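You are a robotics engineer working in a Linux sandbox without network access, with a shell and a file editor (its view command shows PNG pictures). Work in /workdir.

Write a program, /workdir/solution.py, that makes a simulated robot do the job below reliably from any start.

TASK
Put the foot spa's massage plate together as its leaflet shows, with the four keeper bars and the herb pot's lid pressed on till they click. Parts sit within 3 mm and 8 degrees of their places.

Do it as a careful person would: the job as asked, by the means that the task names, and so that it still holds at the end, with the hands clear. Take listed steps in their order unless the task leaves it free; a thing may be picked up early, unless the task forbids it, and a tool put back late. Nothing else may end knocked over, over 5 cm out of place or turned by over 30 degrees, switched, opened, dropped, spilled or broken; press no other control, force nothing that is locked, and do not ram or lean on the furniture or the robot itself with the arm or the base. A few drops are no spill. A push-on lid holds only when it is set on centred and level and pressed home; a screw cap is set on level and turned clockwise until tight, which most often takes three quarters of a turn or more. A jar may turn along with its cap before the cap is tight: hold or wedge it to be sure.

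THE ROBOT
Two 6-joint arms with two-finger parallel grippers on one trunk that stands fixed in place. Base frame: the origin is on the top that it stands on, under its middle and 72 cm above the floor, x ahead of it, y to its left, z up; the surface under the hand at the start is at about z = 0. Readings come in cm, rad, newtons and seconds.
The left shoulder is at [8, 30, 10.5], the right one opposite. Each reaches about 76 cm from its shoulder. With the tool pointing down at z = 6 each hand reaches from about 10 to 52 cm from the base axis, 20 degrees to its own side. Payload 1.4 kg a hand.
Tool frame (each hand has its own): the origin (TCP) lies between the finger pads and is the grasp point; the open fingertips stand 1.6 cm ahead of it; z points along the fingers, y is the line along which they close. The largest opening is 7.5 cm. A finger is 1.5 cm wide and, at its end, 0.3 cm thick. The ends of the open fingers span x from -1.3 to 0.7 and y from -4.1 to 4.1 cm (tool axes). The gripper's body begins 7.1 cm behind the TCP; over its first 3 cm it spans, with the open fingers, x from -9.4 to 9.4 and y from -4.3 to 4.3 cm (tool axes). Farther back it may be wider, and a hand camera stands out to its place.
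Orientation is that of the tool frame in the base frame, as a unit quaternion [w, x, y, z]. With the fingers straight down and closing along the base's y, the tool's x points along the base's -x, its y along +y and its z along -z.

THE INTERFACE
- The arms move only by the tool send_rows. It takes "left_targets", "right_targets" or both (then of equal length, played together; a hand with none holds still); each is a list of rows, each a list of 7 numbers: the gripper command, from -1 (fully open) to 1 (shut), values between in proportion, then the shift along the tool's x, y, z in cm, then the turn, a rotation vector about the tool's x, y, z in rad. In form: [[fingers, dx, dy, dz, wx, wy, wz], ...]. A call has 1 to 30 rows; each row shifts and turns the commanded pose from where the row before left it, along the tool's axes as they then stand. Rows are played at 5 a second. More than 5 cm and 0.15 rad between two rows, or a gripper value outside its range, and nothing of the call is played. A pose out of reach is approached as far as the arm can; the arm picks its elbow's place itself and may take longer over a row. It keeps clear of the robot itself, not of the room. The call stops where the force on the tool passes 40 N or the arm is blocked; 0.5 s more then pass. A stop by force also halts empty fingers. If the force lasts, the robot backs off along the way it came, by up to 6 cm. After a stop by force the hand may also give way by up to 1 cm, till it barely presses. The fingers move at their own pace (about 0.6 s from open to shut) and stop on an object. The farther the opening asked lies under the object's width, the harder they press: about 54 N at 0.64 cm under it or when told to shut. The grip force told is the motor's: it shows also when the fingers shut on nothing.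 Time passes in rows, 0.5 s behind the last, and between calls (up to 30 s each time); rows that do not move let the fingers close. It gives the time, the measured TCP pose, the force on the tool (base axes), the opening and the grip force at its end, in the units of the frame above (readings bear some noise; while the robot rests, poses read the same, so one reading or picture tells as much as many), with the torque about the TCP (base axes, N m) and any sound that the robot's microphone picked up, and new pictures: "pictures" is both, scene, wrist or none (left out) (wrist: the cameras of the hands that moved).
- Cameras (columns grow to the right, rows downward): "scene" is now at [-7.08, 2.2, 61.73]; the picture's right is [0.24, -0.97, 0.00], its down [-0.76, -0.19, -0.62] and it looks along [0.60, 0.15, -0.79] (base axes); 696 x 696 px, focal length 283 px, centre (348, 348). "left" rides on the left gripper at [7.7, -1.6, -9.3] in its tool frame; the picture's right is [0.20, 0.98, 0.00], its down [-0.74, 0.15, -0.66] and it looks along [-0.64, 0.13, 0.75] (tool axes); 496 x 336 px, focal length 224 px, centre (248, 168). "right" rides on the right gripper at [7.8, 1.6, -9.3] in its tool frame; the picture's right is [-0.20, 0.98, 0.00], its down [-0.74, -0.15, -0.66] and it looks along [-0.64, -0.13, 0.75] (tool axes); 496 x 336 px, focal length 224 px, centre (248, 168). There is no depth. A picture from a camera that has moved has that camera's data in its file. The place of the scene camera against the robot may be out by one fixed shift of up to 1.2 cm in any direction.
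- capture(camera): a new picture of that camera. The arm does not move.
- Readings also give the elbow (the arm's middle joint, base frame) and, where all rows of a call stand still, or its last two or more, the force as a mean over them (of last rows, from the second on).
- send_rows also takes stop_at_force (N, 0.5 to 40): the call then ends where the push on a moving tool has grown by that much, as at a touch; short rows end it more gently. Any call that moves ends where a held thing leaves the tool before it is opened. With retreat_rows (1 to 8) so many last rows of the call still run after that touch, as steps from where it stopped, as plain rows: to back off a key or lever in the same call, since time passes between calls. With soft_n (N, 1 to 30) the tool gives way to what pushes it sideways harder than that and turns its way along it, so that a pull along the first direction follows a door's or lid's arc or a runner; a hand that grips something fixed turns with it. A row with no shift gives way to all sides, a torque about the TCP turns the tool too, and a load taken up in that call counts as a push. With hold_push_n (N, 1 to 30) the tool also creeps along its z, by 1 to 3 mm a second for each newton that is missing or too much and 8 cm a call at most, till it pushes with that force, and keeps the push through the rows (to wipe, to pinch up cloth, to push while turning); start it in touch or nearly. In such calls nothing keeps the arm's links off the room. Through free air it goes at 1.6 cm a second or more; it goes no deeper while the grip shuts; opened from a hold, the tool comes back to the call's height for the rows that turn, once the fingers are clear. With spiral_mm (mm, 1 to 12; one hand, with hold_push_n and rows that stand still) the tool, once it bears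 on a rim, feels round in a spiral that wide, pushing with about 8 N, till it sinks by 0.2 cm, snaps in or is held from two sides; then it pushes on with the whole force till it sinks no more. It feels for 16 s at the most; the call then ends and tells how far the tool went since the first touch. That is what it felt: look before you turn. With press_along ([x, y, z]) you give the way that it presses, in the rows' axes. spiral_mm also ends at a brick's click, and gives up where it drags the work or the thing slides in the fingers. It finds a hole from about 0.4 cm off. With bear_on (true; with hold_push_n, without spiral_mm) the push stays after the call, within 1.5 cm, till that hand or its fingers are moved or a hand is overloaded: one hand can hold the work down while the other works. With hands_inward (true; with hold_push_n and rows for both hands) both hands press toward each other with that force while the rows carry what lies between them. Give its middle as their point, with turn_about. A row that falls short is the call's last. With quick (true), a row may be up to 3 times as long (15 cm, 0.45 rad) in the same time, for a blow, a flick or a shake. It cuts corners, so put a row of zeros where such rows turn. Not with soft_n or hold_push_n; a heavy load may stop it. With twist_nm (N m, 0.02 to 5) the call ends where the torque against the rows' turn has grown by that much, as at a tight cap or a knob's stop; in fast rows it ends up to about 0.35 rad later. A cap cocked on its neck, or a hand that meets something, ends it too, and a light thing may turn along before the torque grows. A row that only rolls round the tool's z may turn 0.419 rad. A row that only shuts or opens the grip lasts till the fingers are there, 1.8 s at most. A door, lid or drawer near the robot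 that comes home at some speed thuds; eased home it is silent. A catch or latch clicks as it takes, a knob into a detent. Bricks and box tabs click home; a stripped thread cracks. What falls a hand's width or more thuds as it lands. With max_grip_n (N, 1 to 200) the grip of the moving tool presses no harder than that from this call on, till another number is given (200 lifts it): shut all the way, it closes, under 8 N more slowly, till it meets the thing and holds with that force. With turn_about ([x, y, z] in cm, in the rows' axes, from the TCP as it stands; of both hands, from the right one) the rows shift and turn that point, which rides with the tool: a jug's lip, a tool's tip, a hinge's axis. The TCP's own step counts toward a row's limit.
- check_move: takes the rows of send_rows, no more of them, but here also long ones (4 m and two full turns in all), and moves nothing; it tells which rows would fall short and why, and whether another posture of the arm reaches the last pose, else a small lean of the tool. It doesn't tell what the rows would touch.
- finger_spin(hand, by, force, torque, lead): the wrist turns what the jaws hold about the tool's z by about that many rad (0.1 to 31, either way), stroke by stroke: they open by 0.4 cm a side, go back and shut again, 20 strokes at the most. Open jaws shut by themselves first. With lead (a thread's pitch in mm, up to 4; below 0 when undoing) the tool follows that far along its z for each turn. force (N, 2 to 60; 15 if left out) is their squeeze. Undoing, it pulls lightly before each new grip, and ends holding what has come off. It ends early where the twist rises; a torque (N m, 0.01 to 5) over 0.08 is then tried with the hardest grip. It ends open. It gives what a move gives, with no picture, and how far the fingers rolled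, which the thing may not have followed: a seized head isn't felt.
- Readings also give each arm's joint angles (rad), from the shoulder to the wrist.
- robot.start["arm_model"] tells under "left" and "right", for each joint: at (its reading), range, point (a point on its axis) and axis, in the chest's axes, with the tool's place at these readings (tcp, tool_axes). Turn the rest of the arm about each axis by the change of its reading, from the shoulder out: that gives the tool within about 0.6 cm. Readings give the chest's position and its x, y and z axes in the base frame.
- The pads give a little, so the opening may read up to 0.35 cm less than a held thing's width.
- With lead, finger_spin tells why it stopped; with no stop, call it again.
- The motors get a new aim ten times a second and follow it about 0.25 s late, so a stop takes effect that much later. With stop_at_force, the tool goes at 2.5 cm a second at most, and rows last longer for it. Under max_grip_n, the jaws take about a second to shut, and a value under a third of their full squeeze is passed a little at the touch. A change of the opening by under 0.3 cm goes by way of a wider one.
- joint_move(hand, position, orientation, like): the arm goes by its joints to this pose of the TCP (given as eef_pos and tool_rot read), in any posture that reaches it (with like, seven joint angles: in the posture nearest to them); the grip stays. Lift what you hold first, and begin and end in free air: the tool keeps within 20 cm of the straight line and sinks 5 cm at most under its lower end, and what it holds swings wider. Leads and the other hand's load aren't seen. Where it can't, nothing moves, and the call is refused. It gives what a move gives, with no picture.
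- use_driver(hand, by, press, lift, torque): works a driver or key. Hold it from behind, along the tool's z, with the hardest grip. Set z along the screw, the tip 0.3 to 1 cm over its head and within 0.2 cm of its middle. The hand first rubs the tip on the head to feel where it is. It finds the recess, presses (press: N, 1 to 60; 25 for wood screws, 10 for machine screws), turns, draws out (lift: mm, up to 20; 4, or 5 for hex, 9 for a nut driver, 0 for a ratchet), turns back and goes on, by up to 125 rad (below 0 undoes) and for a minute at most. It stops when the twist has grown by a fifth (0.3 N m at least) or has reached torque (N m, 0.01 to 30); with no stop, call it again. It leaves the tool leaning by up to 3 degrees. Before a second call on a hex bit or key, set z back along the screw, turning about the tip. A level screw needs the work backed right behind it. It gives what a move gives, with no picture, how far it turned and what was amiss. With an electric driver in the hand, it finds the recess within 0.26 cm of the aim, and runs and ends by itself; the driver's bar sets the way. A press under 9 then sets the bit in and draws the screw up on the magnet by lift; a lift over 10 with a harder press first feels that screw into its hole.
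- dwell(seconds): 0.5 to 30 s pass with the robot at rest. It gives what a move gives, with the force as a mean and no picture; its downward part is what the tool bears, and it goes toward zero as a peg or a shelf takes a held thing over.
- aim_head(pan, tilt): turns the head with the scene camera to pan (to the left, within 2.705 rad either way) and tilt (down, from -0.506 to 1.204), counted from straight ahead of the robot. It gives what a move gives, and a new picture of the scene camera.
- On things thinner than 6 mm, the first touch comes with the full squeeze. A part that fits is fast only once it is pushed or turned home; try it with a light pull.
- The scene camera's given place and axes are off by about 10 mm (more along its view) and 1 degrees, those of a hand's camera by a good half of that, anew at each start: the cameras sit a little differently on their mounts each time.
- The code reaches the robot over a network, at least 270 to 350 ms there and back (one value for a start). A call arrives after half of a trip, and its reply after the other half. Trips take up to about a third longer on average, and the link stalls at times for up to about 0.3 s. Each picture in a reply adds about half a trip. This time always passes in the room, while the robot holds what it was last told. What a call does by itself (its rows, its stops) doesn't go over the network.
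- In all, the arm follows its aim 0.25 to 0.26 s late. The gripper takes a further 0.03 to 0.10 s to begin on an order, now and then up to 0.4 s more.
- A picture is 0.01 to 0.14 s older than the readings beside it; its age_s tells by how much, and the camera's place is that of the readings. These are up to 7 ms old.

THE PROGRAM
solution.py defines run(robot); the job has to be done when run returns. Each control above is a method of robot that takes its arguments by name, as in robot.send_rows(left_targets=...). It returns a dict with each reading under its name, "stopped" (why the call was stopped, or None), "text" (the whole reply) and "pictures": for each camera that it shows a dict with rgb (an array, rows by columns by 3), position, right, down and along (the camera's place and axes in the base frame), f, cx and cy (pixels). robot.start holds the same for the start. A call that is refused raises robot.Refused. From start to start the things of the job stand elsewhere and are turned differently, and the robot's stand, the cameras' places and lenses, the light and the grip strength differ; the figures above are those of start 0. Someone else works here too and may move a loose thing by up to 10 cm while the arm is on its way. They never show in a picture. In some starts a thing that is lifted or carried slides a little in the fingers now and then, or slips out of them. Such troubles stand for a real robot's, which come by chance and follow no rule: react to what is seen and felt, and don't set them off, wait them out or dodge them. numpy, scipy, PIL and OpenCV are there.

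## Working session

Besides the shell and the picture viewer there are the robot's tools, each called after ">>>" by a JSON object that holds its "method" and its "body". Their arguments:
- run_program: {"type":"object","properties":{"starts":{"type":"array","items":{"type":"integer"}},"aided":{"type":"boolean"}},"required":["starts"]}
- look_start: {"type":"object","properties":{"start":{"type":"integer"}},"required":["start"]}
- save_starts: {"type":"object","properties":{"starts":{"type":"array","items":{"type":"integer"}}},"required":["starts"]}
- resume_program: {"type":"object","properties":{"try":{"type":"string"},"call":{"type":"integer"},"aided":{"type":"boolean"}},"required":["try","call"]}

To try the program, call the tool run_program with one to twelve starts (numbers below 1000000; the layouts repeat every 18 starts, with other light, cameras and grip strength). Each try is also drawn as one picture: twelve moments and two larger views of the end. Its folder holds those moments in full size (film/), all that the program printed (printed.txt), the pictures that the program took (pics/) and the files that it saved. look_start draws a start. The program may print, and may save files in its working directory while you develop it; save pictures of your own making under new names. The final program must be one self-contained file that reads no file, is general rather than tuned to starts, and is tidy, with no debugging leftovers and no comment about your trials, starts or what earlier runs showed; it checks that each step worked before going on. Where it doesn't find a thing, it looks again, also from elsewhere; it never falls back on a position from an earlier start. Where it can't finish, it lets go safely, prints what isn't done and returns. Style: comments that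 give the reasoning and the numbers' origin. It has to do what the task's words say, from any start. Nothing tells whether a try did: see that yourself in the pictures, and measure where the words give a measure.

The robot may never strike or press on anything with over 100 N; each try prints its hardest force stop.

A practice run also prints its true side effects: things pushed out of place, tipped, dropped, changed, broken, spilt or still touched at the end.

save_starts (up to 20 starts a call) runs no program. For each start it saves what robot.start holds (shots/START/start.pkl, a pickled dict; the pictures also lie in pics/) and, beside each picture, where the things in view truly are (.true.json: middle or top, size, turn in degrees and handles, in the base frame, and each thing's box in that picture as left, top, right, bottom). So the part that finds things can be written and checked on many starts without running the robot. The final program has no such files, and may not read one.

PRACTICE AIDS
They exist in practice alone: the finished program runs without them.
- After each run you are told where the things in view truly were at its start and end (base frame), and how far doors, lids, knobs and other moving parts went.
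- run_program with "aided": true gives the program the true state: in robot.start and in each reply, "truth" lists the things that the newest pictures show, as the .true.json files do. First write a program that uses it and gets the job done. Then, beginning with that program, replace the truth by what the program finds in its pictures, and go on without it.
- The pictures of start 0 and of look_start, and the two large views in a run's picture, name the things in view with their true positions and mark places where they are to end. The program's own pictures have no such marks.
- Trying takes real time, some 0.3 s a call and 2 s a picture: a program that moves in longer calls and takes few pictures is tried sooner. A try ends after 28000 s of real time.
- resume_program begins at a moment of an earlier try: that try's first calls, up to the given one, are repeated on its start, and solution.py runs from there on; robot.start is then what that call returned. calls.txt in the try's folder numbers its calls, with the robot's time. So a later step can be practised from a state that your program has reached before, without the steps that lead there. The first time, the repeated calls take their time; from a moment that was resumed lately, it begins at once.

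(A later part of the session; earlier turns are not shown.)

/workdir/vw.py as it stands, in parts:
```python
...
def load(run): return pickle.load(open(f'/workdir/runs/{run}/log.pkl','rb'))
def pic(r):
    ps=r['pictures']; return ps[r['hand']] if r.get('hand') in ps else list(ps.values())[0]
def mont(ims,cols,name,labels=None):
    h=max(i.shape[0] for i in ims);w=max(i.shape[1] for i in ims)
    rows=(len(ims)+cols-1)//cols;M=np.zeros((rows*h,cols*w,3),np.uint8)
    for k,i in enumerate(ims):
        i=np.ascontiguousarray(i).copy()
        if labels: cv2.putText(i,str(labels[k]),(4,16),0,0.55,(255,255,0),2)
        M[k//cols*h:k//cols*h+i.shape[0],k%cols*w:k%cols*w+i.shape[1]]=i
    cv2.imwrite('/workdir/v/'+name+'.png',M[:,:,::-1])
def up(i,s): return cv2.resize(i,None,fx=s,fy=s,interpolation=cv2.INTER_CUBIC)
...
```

```bash
cd /workdir; cat kin.py ex.py vw.py dv.py ba.py cal_plate.py; cat solution.py; cat /tmp/f0.py; cat /tmp/list.py
```

```text
import numpy as np
from scipy.spatial.transform import Rotation as Rot
def q2R(q): return Rot.from_quat([q[1],q[2],q[3],q[0]]).as_matrix()
DOWN=np.array([[-1,0,0],[0,1,0],[0,0,-1.]])
def rot(v): return Rot.from_rotvec(v).as_matrix()
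def rv(R): return Rot.from_matrix(R).as_rotvec()
def Rz(d): return rot([0,0,np.radians(d)])
def Ry(d): return rot([0,np.radians(d),0])
def Rx(d): return rot([np.radians(d),0,0])
def ori(yaw=0,pitch=0): return Rz(yaw)@Ry(-pitch)@DOWN
J=[0,1,3,4,5,6]
class Kin:
    def __init__(s,start,h):
        m=start['arm_model'][h]; c=np.array(start['chest position'])
        s.q0=np.array(m['at'])[J]; s.rng=np.array(m['range'])[J]
        s.P=np.array(m['point'])[J]+c; A=np.array(m['axis'])[J]; s.A=A/np.linalg.norm(A,axis=1)[:,None]
        s.p=np.array(m['tcp'])+c
        U,_,V=np.linalg.svd(np.array(m['tool_axes']).T); s.R=U@V
    def fk(s,q,jac=False):
        R=np.eye(3);t=np.zeros(3);ax=[];pt=[]
        for i in range(6):
            ax.append(R@s.A[i]);pt.append(R@s.P[i]+t)
            Ri=rot(s.A[i]*(q[i]-s.q0[i])); t=R@(s.P[i]-Ri@s.P[i])+t; R=R@Ri
        p=R@s.p+t;R=R@s.R
        if not jac: return p,R
        ax=np.array(ax);pt=np.array(pt)
        return p,R,np.vstack([np.cross(ax,p-pt).T,ax.T]),pt
    def ik(s,p,R,q=None,margin=0.03):
        q=s.q0.copy() if q is None else np.array(q,float)
        W=np.array([1,1,1,20,20,20.])
        for i in range(60):
            pc,Rc,Jm,_=s.fk(q,True)
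            e=np.r_[p-pc,rv(R@Rc.T)]*W
            if np.linalg.norm(e)<0.01: return q,True
            Jw=Jm*W[:,None]
            dq=np.linalg.solve(Jw.T@Jw+0.5*np.eye(6),Jw.T@e)
            dq*=min(1,0.4/np.abs(dq).max())
            q=np.clip(q+dq,s.rng[:,0]+margin,s.rng[:,1]-margin)
        return q,False
import numpy as np, pickle
from kin import *
class Arm:
    def __init__(s,robot,h,log):
        s.robot=robot;s.h=h;s.K=Kin(robot.start,h);s.log=log
        s.read(robot.start); s.cp,s.cR=s.p.copy(),s.R.copy(); s.g=-1
    def read(s,r):
        s.r=r;s.p=np.array(r[s.h+'_eef_pos']);s.q=np.array(r[s.h+'_joint angles'])[J];s.R=q2R(r[s.h+'_tool_rot'])
        s.f=np.array(r[s.h+'_force']);s.w=r[s.h+'_gripper_width']
    def rad(s,p,yaw,pitch):
        b=np.degrees(np.arctan2(p[1]-s.K.P[0][1],p[0]-s.K.P[0][0]))
        return Rz(b)@Ry(-pitch)@Rz(yaw-b)@DOWN
    def go(s,p,R=None,g=None,pic='wrist',step=3.0,still=1,tag='',n=None,**kw):
        if g is not None: s.g=g
        if R is None: R=s.cR
        p=np.array(p,float);p0,R0=s.cp,s.cR
        v=rv(R0.T@R)
        n=n or int(max(1,np.ceil(np.linalg.norm(p-p0)/step),np.ceil(np.linalg.norm(v)/0.13)))
        rows=[];Rc=R0;q=s.q
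        for i in range(n):
            rows.append([s.g,*(Rc.T@(p-p0)/n),*(v/n)]);Rc=Rc@rot(v/n)
            q,ok=s.K.ik(p0+(p-p0)*(i+1)/n,Rc,q,0.005)
            if not ok: print('UNREACHABLE',tag,p,i,n,q.round(2)); return None
        rows+=[[s.g,0,0,0,0,0,0]]*still
        r=s.robot.send_rows(**{s.h+'_targets':[[float(x) for x in r] for r in rows]},pictures=pic,**kw)
        s.read(r);s.cp,s.cR=p,R
        short=[k for k in r if 'reach' in k or 'short' in k]
        print(len(s.log),tag,'cmd',p.round(2),'err',(s.p-p).round(2),'rot',np.degrees(rv(s.R@R.T)).round(2),r['stopped'],s.f,'w',s.w,r['t'],[r[k] for k in short],r.get('sound',''))
        r['cmd']=(p,R);r['hand']=s.h;r['tag']=tag
        if r['stopped'] or short: s.cp,s.cR=s.p.copy(),s.R.copy()
        s.log.append(r)
        return r
    def to(s,p,yaw,pitch,**kw): return s.go(p,s.rad(p,yaw,pitch),**kw)
import pickle,sys,numpy as np,cv2
def load(run): return pickle.load(open(f'/workdir/runs/{run}/log.pkl','rb'))
def pic(r):
    ps=r['pictures']; return ps[r['hand']] if r.get('hand') in ps else list(ps.values())[0]
def mont(ims,cols,name,labels=None):
    h=max(i.shape[0] for i in ims);w=max(i.shape[1] for i in ims)
    rows=(len(ims)+cols-1)//cols;M=np.zeros((rows*h,cols*w,3),np.uint8)
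    for k,i in enumerate(ims):
        i=np.ascontiguousarray(i).copy()
        if labels: cv2.putText(i,str(labels[k]),(4,16),0,0.55,(255,255,0),2)
        M[k//cols*h:k//cols*h+i.shape[0],k%cols*w:k%cols*w+i.shape[1]]=i
    cv2.imwrite('/workdir/v/'+name+'.png',M[:,:,::-1])
def up(i,s): return cv2.resize(i,None,fx=s,fy=s,interpolation=cv2.INTER_CUBIC)
if __name__=='__main__':
    log=load(sys.argv[1]);s=float(sys.argv[2]);cols=int(sys.argv[3]);idx=[int(a) for a in sys.argv[5:]]
    mont([up(pic(log[i])['rgb'][::-1,::-1],s) for i in idx],cols,sys.argv[4],idx)
import os; os.environ["OMP_NUM_THREADS"]="1"; os.environ["OPENBLAS_NUM_THREADS"]="1"
import sys; sys.path.insert(0,'/workdir/src'); sys.path.insert(0,'/workdir')
from b_fit import *
from vw import *
np.set_printoptions(suppress=True,linewidth=200,precision=3)
def overlay(view,items,s=2,flip=True,gamma=1.0,base=None):
    im=up((255*(view.rgb/255)**gamma).astype(np.uint8),s) if base is None else base
    for shape,T in items:
        M=inv(view.T)@T
        pts,found,n,w,c=matches(view,shape,M,2)
        if not len(pts): continue
        e,_=misfit(view,M,pts,found,n)
        for p,ee,ww in zip(view.pixels(apply(M,pts)),e,w):
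            col=(0,255,0) if abs(ee)<0.5 and ww>0.3 else (0,120,255) if abs(ee)<1 and ww>0.3 else (255,0,0)
            cv2.circle(im,tuple((((p+.5)*s-.5)*16).astype(int)),int(12*max(1,s/3)),col,-1,cv2.LINE_AA,4)
    return im[::-1,::-1] if flip else im
from dv import *
from scipy.optimize import least_squares
def ba(make,G,free,items,reach,lens=False,iters=2,names=None,prior=0.15,verbose=True):
    """items: list of dict(view, M, cam key, optional ctx). Optimises G[free], each M and optionally lens."""
    G=dict(G)
    for it in range(iters):
        S=make(G);Sd=[make({**G,k:G[k]+1e-3}) for k in free]
        keys=sorted({i['cam'] for i in items});ng=len(free)+(3*len(keys) if lens else 0)
        Hs=np.zeros((ng,ng));bs=np.zeros(ng);st=[];stats={}
        for I in items:
            v,M=I['view'],I['M'];eye=inv(M)[:3,3]
            pts,found,n,w,c=matches(v,S,M,reach)
            def allp(s): return np.vstack([s.edges_from(eye)[:,:3],s.spots[:,:3]])
            A=allp(S);idx=np.abs(pts[:,None]-A[None]).sum(2).argmin(1)
            e,rate=misfit(v,M,pts,found,n)
            Jg=[(misfit(v,M,allp(s)[idx],found,n)[0]-e)/1e-3 for s in Sd]
            if lens:
                X=apply(M,pts);xy=X[:,:2]/X[:,2:];r2=(xy**2).sum(1)
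                for k in keys:
                    on=1.0*(k==I['cam']);d=(xy*n).sum(1)*v.f
                    Jg+=[on*d*r2,on*d,on*d*r2*r2]
            Jg=np.array(Jg).T.reshape(len(e),ng)
            ww=w/(1+(e/(0.3*reach))**2)**2
            Hp=rate.T@(ww[:,None]*rate)+I.get('info',1e-3*np.eye(6));Hpg=rate.T@(ww[:,None]*Jg);bp=-rate.T@(ww*e)
            Hs+=Jg.T@(ww[:,None]*Jg)-Hpg.T@np.linalg.solve(Hp,Hpg);bs+=-Jg.T@(ww*e)-Hpg.T@np.linalg.solve(Hp,bp)
            st.append((Hp,Hpg,bp));I['share']=np.mean(np.minimum(w,1)*(np.abs(e)<1))
            if names is not None:
                for cc,ee,w1 in zip(c,e,w): stats.setdefault('spot' if cc<0 else names[int(cc)],[]).append((ee,min(w1,1)))
        reg=np.ones(ng)/prior**2
        if lens: reg[len(free):]=np.tile([1e2,1e2,1e9],len(keys))
        dg=np.linalg.solve(Hs+np.diag(reg),bs)
        for k,d in zip(free,dg): G[k]+=d
        if lens:
            for I in items:
                j=len(free)+3*keys.index(I['cam']);v=I['view'];v.k1+=dg[j];v.f*=1+dg[j+1]
        for I,(Hp,Hpg,bp) in zip(items,st): I['M']=nudged(I['M'],np.linalg.solve(Hp,bp-Hpg@dg))
    if verbose:
        print({k:round(float(G[k]),3) for k in free});print('share',np.array([I['share'] for I in items]).round(2))
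        if lens: print({I['cam']:(round(I['view'].k1,4),round(I['view'].f,1)) for I in items})
        for k,a in stats.items():
            a=np.array(a);g=a[(a[:,1]>.3)&(np.abs(a[:,0])<1.5)];print(f'   {k:10s} n={len(a)} w={a[:,1].mean():.2f} good={len(g)/len(a):.2f} bias={g[:,0].mean():.2f} sd={g[:,0].std():.2f}')
    return G
from dv import *
G=dict(Yo=11.5,Yi=4.5,w=1.0,zt=2.9,zb=0.5,Yc=8.0,d=1.8,xd=2.5,L=7.5,xs=5.0,sw=0.42,sc=0.62,zs=1.93,xpost=-4,rp=0.58,zpost=1.7,xr=4,zr=1.2,ro=2.3,ri=1.95,W=13,D=8.5,rc=1.5,xp=2.5,rpeg=0.25,z0=0.05)
def plate(g,names=None):
    s=Shape();globals().update(g);h=w/2
    def N(n):
        if names is not None:
            while len(names)<s.curves: names.append(n)
    for y in (-Yo,-Yi,Yi,Yo):
        for (a,b),(c,e),n in [((-L,-xs-sc),(-L,-xs-sw),5),((-xs+sc,-sc),(-xs+sw,-sw),10),((sc,xs-sc),(sw,xs-sw),10),((xs+sc,L),(xs+sw,L),5)]:
            for k in (-1,1): s.line((a,y+k*h,zt),(b,y+k*h,zt),-k*EY,n)
            N('top')
            if a<-7: s.line((a,y-h,zt),(a,y+h,zt),EX,3)
            if b>7: s.line((b,y-h,zt),(b,y+h,zt),-EX,3)
            N('topend')
            s.solid([(x,y+k*h,z) for k in (-1,1) for x,z in [(a,zt),(b,zt),(c,zt-.2),(e,zt-.2),(c,zb),(e,zb)]])
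        s.box((-L,L),(y-h,y+h),(0,zs))
        for k in (-1,1):
            s.line((-L,y+k*h,zb),(L,y+k*h,zb),k*EY,36);N('foot')
            for x in (-L,L): s.line((x,y+k*h,zb+.1),(x,y+k*h,zt-.1),count=5)
            N('corner')
            s.line((k*L,y-h,zb),(k*L,y+h,zb),k*EX,3);N('footend')
            for x in (-xs,0,xs):
                for j in (-1,1): s.line((x+j*sw,y+k*h,zs+.1),(x+j*sw,y+k*h,zt-.3),count=2)
                N('slotside')
                s.line((x-sw+.1,y+k*h,zs),(x+sw-.1,y+k*h,zs),count=2);N('slotfloor')
            s.cone((k*xp,y),(zt+.1,rpeg),(zt+.45,rpeg),count=2);N('peg')
            s.drum((k*xp,y),(zt,rpeg),(zt+.6,rpeg))
    for z,nm in ((zb,'rimtop'),(z0,'rimfoot')):
        for k in (-1,1):
            if nm=='rimtop':
                s.line((k*D,-W+1.5,z),(k*D,W-1.5,z),-k*EX,60);s.line((-D+1.5,k*W,z),(D-1.5,k*W,z),-k*EY,36)
            else:
                for j in (-1,1):
                    s.line((k*D,j*6.5,z),(k*D,j*(W-1.5),z),-k*EX,14);s.line((j*3.5,k*W,z),(j*(D-1.5),k*W,z),-k*EY,10)
        N(nm)
        for i,(a,b) in enumerate([(1,1),(-1,1),(-1,-1),(1,-1)]): s.circle((a*(D-rc),b*(W-rc),z),rc,1,6,(i*np.pi/2,(i+1)*np.pi/2))
        N(nm+'c')
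    s.solid([(a*(D-rc)+a*rc*np.cos(t),b*(W-rc)+b*rc*np.sin(t),z) for a in(-1,1) for b in (-1,1) for t in np.linspace(0,np.pi/2,5) for z in (-.1,zb)])
    s.circle((xr,0,zr),ro,1,36);N('ringo');s.circle((xr,0,zr),ri,-1,36);N('ringi');s.circle((xr,0,zb),ro,-1,36);N('ringfoot');s.circle((xr,0,zb),ri,1,36);N('ringfooti')
    for t in np.arange(12)*np.pi/6: s.solid([(xr+r*np.cos(t+u),r*np.sin(t+u),z) for r in (ri+.07,ro) for u in (0,np.pi/6) for z in (0,zr)])
    s.cone((xpost,0),(zb+.1,rp),(zpost-.25,rp),count=3);N('postside');s.circle((xpost,0,zb),rp,-1,12);N('postfoot');s.circle((xpost,0,zpost),rp-.1,1,12);N('posttop');s.drum((xpost,0),(0,rp),(zpost-.2,rp),(zpost,rp-.1))
    s.spots=np.array([(a*xd,b*(Yc+c*d),zb,.25) for a in (-1,1) for b in (-1,1) for c in (-1,0,1)])
    return s
def handmask(log,h):
    ims=np.array([pic(r)['rgb'] for r in log if r.get('pictures') and r['hand']==h and h in r['pictures'] and r.get(h+'_gripper_width',0)>7.3]).astype(float)
    m=(np.percentile(ims.max(axis=3),85,axis=0)<105).astype(np.uint8)
    m[:100]=0; m[:, :60]=0
    return cv2.dilate(cv2.morphologyEx(m,cv2.MORPH_CLOSE,np.ones((31,5))),np.ones((9,9)))>0
class MV(View):
    def inside(s,p,border=3):
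        ok=View.inside(s,p,border);uv=s.pixels(p).round().astype(int)
        ok[ok]=~s.mask[uv[ok,1],uv[ok,0]];return ok
if __name__=='__main__':
    S=plate(G);data=[];ims=[]
    for run,y,idx in (('004_start0',11,list(range(5,22))+[31,32]),('005_start3',-4,[1,2,3,4])):
        log=load(run);masks={h:handmask(log,h) for h in ('left','right')};E={}
        for i in idx:
            r=log[i];v=MV(pic(r));v.mask=masks[r['hand']];P=pose((45.3,y,.9))
            gs=[v.T@pose((0,0,dz),rot(EZ*a*DEG))@inv(v.T)@P for a in (-6,-3,0,3,6) for dz in (-1.5,0,1.5)]
            f=locate(v,S,P,spread(3,8),gs,45,10)
            v.T=P@inv(f.T)@v.T
            print(run,i,round(f.share,2),f.count,twist_between(v.told,v.T)*[1,1,1,57.3,57.3,57.3])
            data.append((run,i,v,P));ims.append(overlay(v,[(S,P)],1))
    pickle.dump([(a,b,v.T,v.mask,P) for a,b,v,P in data],open('cal0.pkl','wb'))
    mont(ims,4,'a',[d[1] for d in data])
    mont([overlay(data[k][2],[(S,data[k][3])],1.5) for k in (1,4,9,15,17,20)],2,'a')
import sys; sys.path.insert(0,'/workdir')
from ex import *
def run(robot):
    log=[]
    L=Arm(robot,'left',log);Rr=Arm(robot,'right',log)
    def cap(h,tag):
        r=robot.capture(camera=h); r['hand']=h;r['tag']=tag;print(len(log),'cap',tag);log.append(r)
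    L.to([36,22,12],0,0,pic='none')
    L.to([44,-1,7],0,20,tag='post');L.to([42,-4,6.5],-10,12,tag='post');L.to([41,-3,7],-50,12,tag='post');L.to([41,-3,7],-90,15,tag='post')
    L.to([36,5,9],-45,0,pic='none')
    for y in (0,-45,-90,45): L.to([31.2,10.9,6.5],y,0,tag='pum')
    L.to([31.2,10.9,6.5],0,0,pic='none')
    L.to([31.2,10.9,3.0],0,0,tag='pum');L.go(L.cp,g=1,still=5,max_grip_n=20,tag='pumgrip')
    L.to([31.2,10.9,10],0,0,tag='pumheld')
    show=lambda: L.go([37,3,13],Rz(-62)@Ry(-85)@DOWN,tag='show')
    show()
    Rr.to([36,-20,13],60,0,pic='none')
    Rr.go([40,-3,17.5],Rz(95)@Ry(-35)@DOWN,tag='under')
    Rr.go([41,-1,19],Rz(105)@Ry(-35)@DOWN,tag='under')
    Rr.go([38,-8,17.5],Rz(95)@Ry(-35)@DOWN,tag='under')
    L.to([31.2,10.9,10],0,0,pic='none');L.to([31.2,10.9,3.1],0,0,pic='none');L.go(L.cp,g=-1,still=4,pic='none');L.to([31.2,10.9,9],0,0,pic='none')
    L.to([25.5,15.5,6],-88,0,tag='bar');L.to([25.5,15.5,2.7],-88,0,tag='bar',g=-0.3);L.go(L.cp,g=1,still=5,max_grip_n=40,tag='bargrip')
    L.to([25.5,15.5,10],-88,0,tag='barheld');L.to([30,12,13],0,10,tag='barheld')
    show();Rr.go([40,-3,17.5],Rz(95)@Ry(-35)@DOWN,tag='under');Rr.go([38,-8,17.5],Rz(95)@Ry(-35)@DOWN,tag='under')
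    L.to([30,12,13],0,10,pic='none');L.to([25.5,15.5,10],-88,0,pic='none');L.to([25.5,15.5,2.8],-88,0,pic='none');L.go(L.cp,g=-1,still=4,pic='none');L.to([25.5,15.5,9],-88,0,pic='none')
    L.to([30,22,13],0,0,pic='none')
    # lid and pot by the right hand
    Rr.to([25,-15,12],60,0,pic='none');Rr.to([12.1,-10.4,6],70,0,tag='lid');Rr.to([12.1,-10.4,2.0],70,0,tag='lid');Rr.go(Rr.cp,g=1,still=5,max_grip_n=20,tag='lidgrip')
    Rr.to([14,-10.4,10],70,0,tag='lidheld');Rr.to([28,-10.4,13],40,0,pic='none')
    Rr.go([37,-3,13],Rz(62)@Ry(-85)@DOWN,tag='show')
    L.to([36,20,13],-60,0,pic='none');L.go([40,3,17.5],Rz(-95)@Ry(-35)@DOWN,tag='under');L.go([38,8,17.5],Rz(-95)@Ry(-35)@DOWN,tag='under')
    Rr.go([37,-3,13],Rz(25)@Ry(-85)@DOWN,tag='show');cap('left','side')
    Rr.to([28,-10.4,13],40,0,pic='none');Rr.to([27,-10.4,3.0],40,0,pic='none');Rr.go(Rr.cp,g=-1,still=4,pic='none');Rr.to([27,-10.4,10],40,0,pic='none')
    L.to([36,20,13],-60,0,pic='none');L.to([28,8,9],0,-10,pic='none')
    for g in (-1,-0.5,0,0.5,1): L.go(L.cp,g=g,still=5,tag='finger')
    L.to([30,22,13],0,0,pic='none')
    Rr.to([28,-8,9],0,-10,pic='none')
    for g in (-1,-0.5,0,0.5,1): Rr.go(Rr.cp,g=g,still=5,tag='finger')
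    Rr.to([45,-12,9],0,20,pic='none')
    for ax in range(3):
        for sg in (1,-1):
            for k in range(7):
                p=Rr.cp.copy();p[ax]+=0.15*sg;Rr.go(p,pic='none',still=0,tag='step')
    pickle.dump(log,open('log.pkl','wb'))
import sys; sys.path.insert(0,'/workdir')
from dv import *; from kin import q2R
from scipy.optimize import least_squares
for s in range(0,18,3):
    st=pickle.load(open(f'shots/{s}/start.pkl','rb'))
    for h in ('left','right'):
        v=View(st['pictures'][h]);X=inv(pose(st[h+'_eef_pos'],q2R(st[h+'_tool_rot'])))@v.told
        print(s,h,X[:3,3],X[:3,2],X[:3,0],v.f)
log=load('005_start3')
# name: finger(+1 bracket), pixel per picture
obs={54:(0,{'tipA':(579,560),'farA':(601,522),'kinkA':(525,478),'shA':(352,262),'baseA':(318,185),'inA':(440,197),'padA':(470,264),'tipB':(944,627),'farB':(937,580),'kinkB':(1015,553),'shB':(1275,362),'baseB':(1313,307),'inB':(1129,289),'padB':(1090,345)}),
56:(0,{'tipA':(661,575),'farA':(678,532),'kinkA':(611,487),'shA':(472,272),'baseA':(447,197),'inA':(577,212),'padA':(598,272),'tipB':(850,610),'kinkB':(912,528),'shB':(1112,340),'baseB':(1136,288),'inB':(962,266),'padB':(941,320)}),
58:(690,{'tipA':(750,1281),'kinkA':(712,1187),'shA':(603,980),'baseA':(588,903),'inA':(730,917),'tipB':(758,1282),'kinkB':(795,1203),'shB':(950,1010),'baseB':(963,955),'inB':(795,938)}),
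61:(690,{'tipA':(948,1217),'farA':(923,1178),'kinkA':(1010,1122),'shA':(1232,845),'baseA':(1285,745),'inA':(1143,757),'padA':(1105,850),'tipB':(546,1285),'farB':(553,1238),'kinkB':(466,1195),'shB':(143,945),'baseB':(93,868),'inB':(324,848),'padB':(370,925)})}
names=sorted(obs[54][1]);X0={}
for h,i in (('left',54),('right',61)):
    r=log[i];X0[h]=inv(pose(r[h+'_eef_pos'],q2R(r[h+'_tool_rot'])))@View(pic(r)).told
def res(x):
    out=[];V=dict(zip(names,x[12:].reshape(-1,3)))
    for i,(oy,o) in obs.items():
        r=log[i];h=r['hand'];k=0 if h=='left' else 6;X=nudged(X0[h],x[k:k+6]);w={54:7.5,56:3.75,58:0,61:7.5}[i];f=pic(r)['f']
        for n,(a,b) in o.items():
            p=V[n].copy();p[1]=(p[1]+w/2)*(1 if n[-1]=='A' else -1)*(1 if h=='left' else -1)
            c=apply(inv(X),p);out+=[f*c[0]/c[2]+248-(496-(a+.5)/3),f*c[1]/c[2]+168-(336-(b-oy+.5)/3)]
    out+=list(x[:12]/np.tile([.5,.5,.5,.01,.01,.01],2)*.5)
    for n in ('tip','kink','sh','far'): out+=list((V[n+'A']-V[n+'B'])*10)
    out+=[(V['tipA'][2]-1.6)*10]
    return np.array(out)
r=least_squares(res,np.r_[np.zeros(12),np.tile([0,.5,-1.],len(names))])
print(r.fun.std(),r.x[:12]*np.tile([1,1,1,57.3,57.3,57.3],2))
for n,p in zip(names,r.x[12:].reshape(-1,3)): print(n,p)
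import json,pickle
for s in range(18):
    th={}
    seen=set()
    print('--- start',s, pickle.load(open(f'shots/{s}/start.pkl','rb'))['head pan, tilt'], json.load(open(f'shots/{s}/pics/000_scene.json')))
    for c in ['scene','left','right']:
        for t in json.load(open(f'shots/{s}/pics/000_{c}.true.json'))['things']:
            k=(t['name'],tuple(t['centre']))
            if k in seen: continue
            seen.add(k)
            print('  ',t['name'],t['centre'],t.get('size'),t.get('yaw'),t.get('tilt'),t.get('foot_top_z'), 'box' in t)
```

View /workdir/start0/pics/000_scene.png

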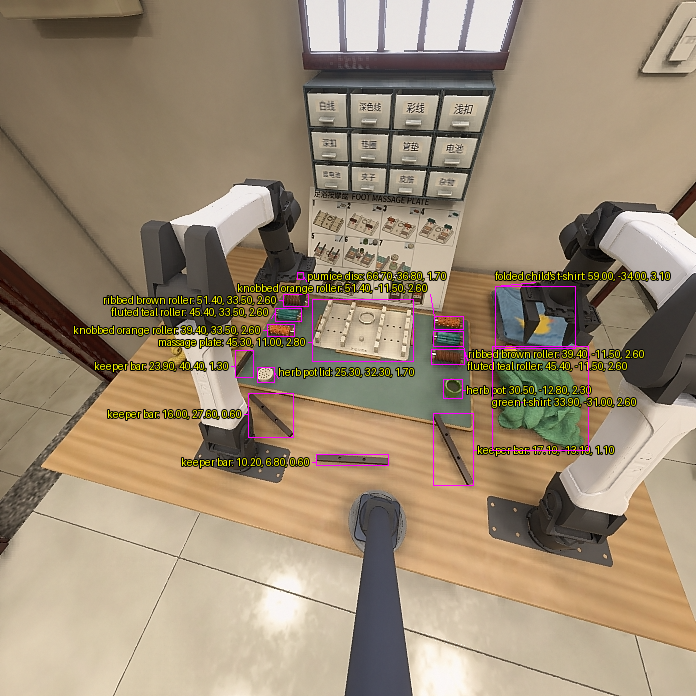

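```bash
cd /workdir; python3 - <<'E'
import pickle
for run in ('004_start0','005_start3'):
    log=pickle.load(open(f'runs/{run}/log.pkl','rb'))
    print(run,[ (i,r['hand'][0],r['tag']) for i,r in enumerate(log) if r.get('pictures')])
print(log[5]['text'])
print([k for k in log[5]])
print(log[5].get('truth'))
E
python3 vw.py 005_start3 1 3 a 1 5 9 10 11 13 19 21 22
```

```text
004_start0 [(1, 'l', 'leaf'), (2, 'l', 'leaf'), (3, 'l', 'leaf'), (4, 'l', 'leaf'), (5, 'l', 'plate'), (6, 'l', 'plate'), (7, 'l', 'plate'), (8, 'l', 'plate'), (9, 'l', 'plate'), (10, 'l', 'plate'), (11, 'l', 'plate'), (12, 'l', 'plate'), (13, 'l', 'plate'), (14, 'l', 'plate'), (15, 'l', 'plate'), (16, 'l', 'plate'), (17, 'l', 'plate'), (18, 'l', 'plate'), (19, 'l', 'plate'), (20, 'l', 'plate'), (21, 'l', 'plate'), (22, 'l', 'plate'), (23, 'l', 'plate'), (24, 'l', 'plate'), (25, 'l', 'plate'), (26, 'l', 'plate'), (27, 'l', 'plate'), (28, 'l', 'plate'), (29, 'l', 'plate'), (30, 'l', 'plate'), (31, 'r', 'R'), (32, 'r', 'R'), (33, 'r', 'R'), (34, 'r', 'R'), (35, 'r', 'R'), (36, 'r', 'R'), (37, 'r', 'R'), (38, 'r', 'R'), (39, 'r', 'R'), (40, 'r', 'R'), (41, 'r', 'R')]
005_start3 [(1, 'l', 'post'), (2, 'l', 'post'), (3, 'l', 'post'), (4, 'l', 'post'), (6, 'l', 'pum'), (7, 'l', 'pum'), (8, 'l', 'pum'), (9, 'l', 'pum'), (11, 'l', 'pum'), (12, 'l', 'pumgrip'), (13, 'l', 'pumheld'), (14, 'l', 'show'), (16, 'r', 'under'), (17, 'r', 'under'), (22, 'l', 'bar'), (23, 'l', 'bar'), (24, 'l', 'bargrip'), (25, 'l', 'barheld'), (26, 'l', 'barheld'), (27, 'l', 'show'), (28, 'r', 'under'), (29, 'r', 'under'), (37, 'r', 'lid'), (38, 'r', 'lid'), (39, 'r', 'lidgrip'), (40, 'r', 'lidheld'), (42, 'r', 'show'), (44, 'l', 'under'), (45, 'l', 'under'), (46, 'r', 'show'), (47, 'l', 'side'), (54, 'l', 'finger'), (55, 'l', 'finger'),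 (56, 'l', 'finger'), (57, 'l', 'finger'), (58, 'l', 'finger'), (61, 'r', 'finger'), (62, 'r', 'finger'), (63, 'r', 'finger'), (64, 'r', 'finger'), (65, 'r', 'finger')]
t: 14.2
left_eef_pos: [36.4, 5.2, 8.75]
left_tool_rot: [0.003, 0.387, 0.922, 0.005]
left_force: [4.0, -3.2, 1.1]
left_moment: [0.02, -0.03, -0.05]
left_gripper_width: 7.47
left_gripper_force: 0.0
left_joint angles: [0.7, 0.668, 0.0, 1.082, 1.389, 1.581, -0.094]
left_elbow: [20.01, 17.99, 31.12]
right_eef_pos: [39.89, -29.68, 13.06]
right_tool_rot: [0.003, 0.004, 1.0, 0.004]
right_force: [0.7, -0.3, -1.1]
right_moment: [-0.01, -0.02, 0.02]
right_gripper_width: 7.51
right_gripper_force: 0.1
right_joint angles: [0.003, 0.433, 0.0, 1.272, 1.429, 1.562, 0.012]
right_elbow: [19.19, -30.16, 34.39]
left joints allow a turn about the tool's z of: [1.92, -2.094]
chest position: [0.02, 0.01, 10.51]
chest axes: [[1.0, 0.0, 0.0], [0.0, 1.0, 0.0], [0.0, 0.0, 1.0]]
head pan, tilt: [-0.086, 0.963]
['stopped', 'text', 't', 'left_eef_pos', 'left_tool_rot', 'left_force', 'left_moment', 'left_gripper_width', 'left_gripper_force', 'left_joint angles', 'left_elbow', 'right_eef_pos', 'right_tool_rot', 'right_force', 'right_moment', 'right_gripper_width', 'right_gripper_force', 'right_joint angles', 'right_elbow', "left joints allow a turn about the tool's z of", 'chest position', 'chest axes', 'head pan, tilt', 'truth', 'pictures', 'cmd', 'hand', 'tag']
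[{'name': 'ribbed brown roller', 'centre': [51.4, 18.5, 2.6], 'size': [7.8, 3.0, 3.0], 'yaw': -90.0, 'tilt': 11, 'foot_top_z': [0.8, 4.4]}, {'name': 'ribbed brown roller', 'centre': [39.4, -26.5, 2.6], 'size': [7.8, 3.0, 3.0], 'yaw': -90.0, 'tilt': 11, 'foot_top_z': [0.8, 4.4]}, {'name': 'knobbed orange roller', 'centre': [51.4, -26.5, 2.6], 'size': [7.8, 3.0, 3.0], 'yaw': -90.0, 'tilt': 11, 'foot_top_z': [0.8, 4.4]}, {'name': 'knobbed orange roller', 'centre': [39.4, 18.5, 2.6], 'size': [7.8, 3.0, 3.0], 'yaw': -90.0, 'tilt': 11, 'foot_top_z': [0.8, 4.4]}, {'name': 'fluted teal roller', 'centre': [45.4, 18.5, 2.6], 'size': [7.8, 3.0, 3.0], 'yaw': -90.0, 'tilt': 11, 'foot_top_z': [0.8, 4.4]}, {'name': 'fluted teal roller', 'centre': [45.4, -26.5, 2.6], 'size': [7.8, 3.0, 3.0], 'yaw': -90.0, 'tilt': 11, 'foot_top_z': [0.8, 4.4]}, {'name': 'pumice disc', 'centre': [31.2, 10.9, 2.6], 'size': [4.2, 4.0, 3.4], 'yaw': 73.0, 'tilt': 0, 'foot_top_z': [0.9, 4.3]}, {'name': 'herb pot', 'centre': [32.0, -23.0, 2.3], 'size': [3.8, 3.8, 2.8], 'yaw': 165.0, 'tilt': 0, 'foot_top_z': [0.9, 3.7]}, {'name': 'keeper bar', 'centre': [23.4, -0.7, 1.5], 'size': [1.2, 15.0, 1.1], 'yaw': 55.0, 'tilt': 0, 'foot_top_z': [0.9, 2.0]}, {'name': 'keeper bar', 'centre': [11.1, 5.2, 0.6], 'size': [1.2, 15.0, 1.1], 'yaw': -172.0, 'tilt': 0, 'foot_top_z': [0.0, 1.1]}, {'name': 'keeper bar', 'centre': [16.2, -22.2, 1.1], 'size': [1.2, 15.0, 1.1], 'yaw': 93.0, 'tilt': 4, 'foot_top_z': [0.0, 2.2]}, {'name': 'keeper bar', 'centre': [25.5, 15.5, 1.5], 'size': [1.2, 15.0, 1.1], 'yaw': 2.0, 'tilt': 0, 'foot_top_z': [0.9, 2.0]}, {'name': 'herb pot lid', 'centre': [12.1, -10.4, 0.8], 'size': [4.0, 4.0, 1.6], 'yaw': -9.0, 'tilt': 0, 'foot_top_z': [0.0, 1.6]}, {'name': 'massage work board', 'centre': [38.5, -4.0, 1.4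], 'size': [58.0, 34.0, 2.8], 'yaw': -90.0, 'tilt': 0, 'foot_top_z': [0.0, 2.8]}, {'name': 'massage plate', 'centre': [45.3, -4.0, 2.8], 'size': [26.0, 17.0, 3.7], 'yaw': -90.0, 'tilt': 0, 'foot_top_z': [0.9, 4.6]}, {'name': 'green t-shirt', 'centre': [33.9, -46.0, 2.6], 'corners': [[23.4, -54.6, 0.2], [38.7, -55.9, 0.5], [43.9, -40.0, 4.4], [24.0, -38.7, 1.2]], 'top_z': 7.5}]Traceback (most recent call last):
  File "/workdir/vw.py", line 16, in <module>
    mont([up(pic(log[i])['rgb'][::-1,::-1],s) for i in idx],cols,sys.argv[4],idx)
             ~~~^^^^^^^^
  File "/workdir/vw.py", line 4, in pic
    ps=r['pictures']; return ps[r['hand']] if r.get('hand') in ps else list(ps.values())[0]
                                                                       ~~~~~~~~~~~~~~~~~^^^
IndexError: list index out of range
```

```bash
cd /workdir; python3 vw.py 005_start3 1.3 3 a 1 3 9 12 13 22 24 26 40
```

```text
(no output)
```

View /workdir/v/a.png

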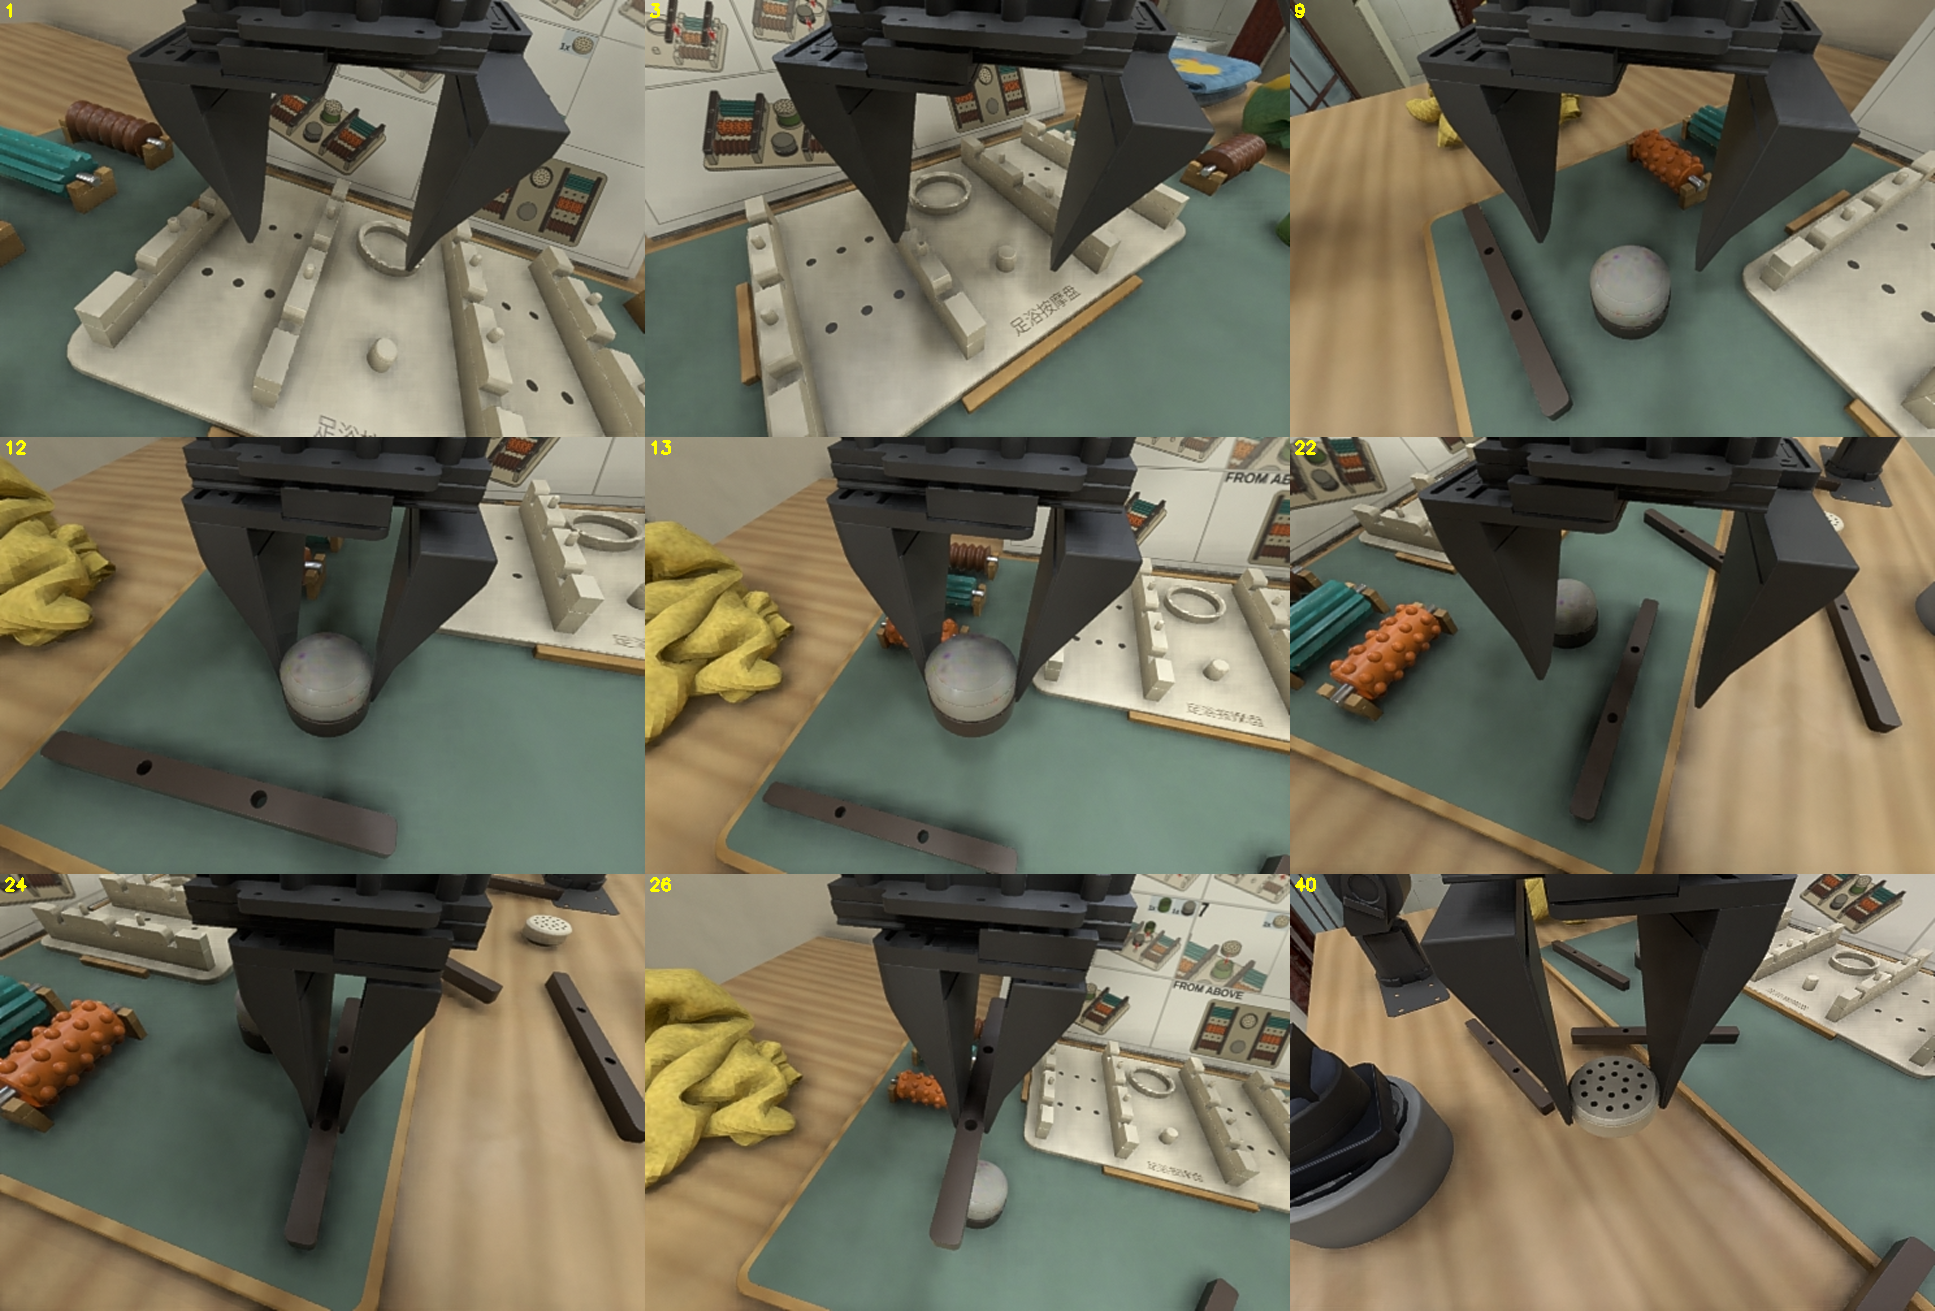

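```bash
cd /workdir; python3 - <<'E'
from dv import *
log=load('005_start3')
g=lambda i,s:up((255*(pic(log[i])['rgb'][::-1,::-1]/255.)**0.6).astype(np.uint8),s)
mont([g(54,3)[:700],g(61,3)[:700]],1,'a')
mont([g(i,1.5) for i in (16,17,28,44,45,47)],2,'b',(16,17,28,44,45,47))
E
```

```text
(no output)
```

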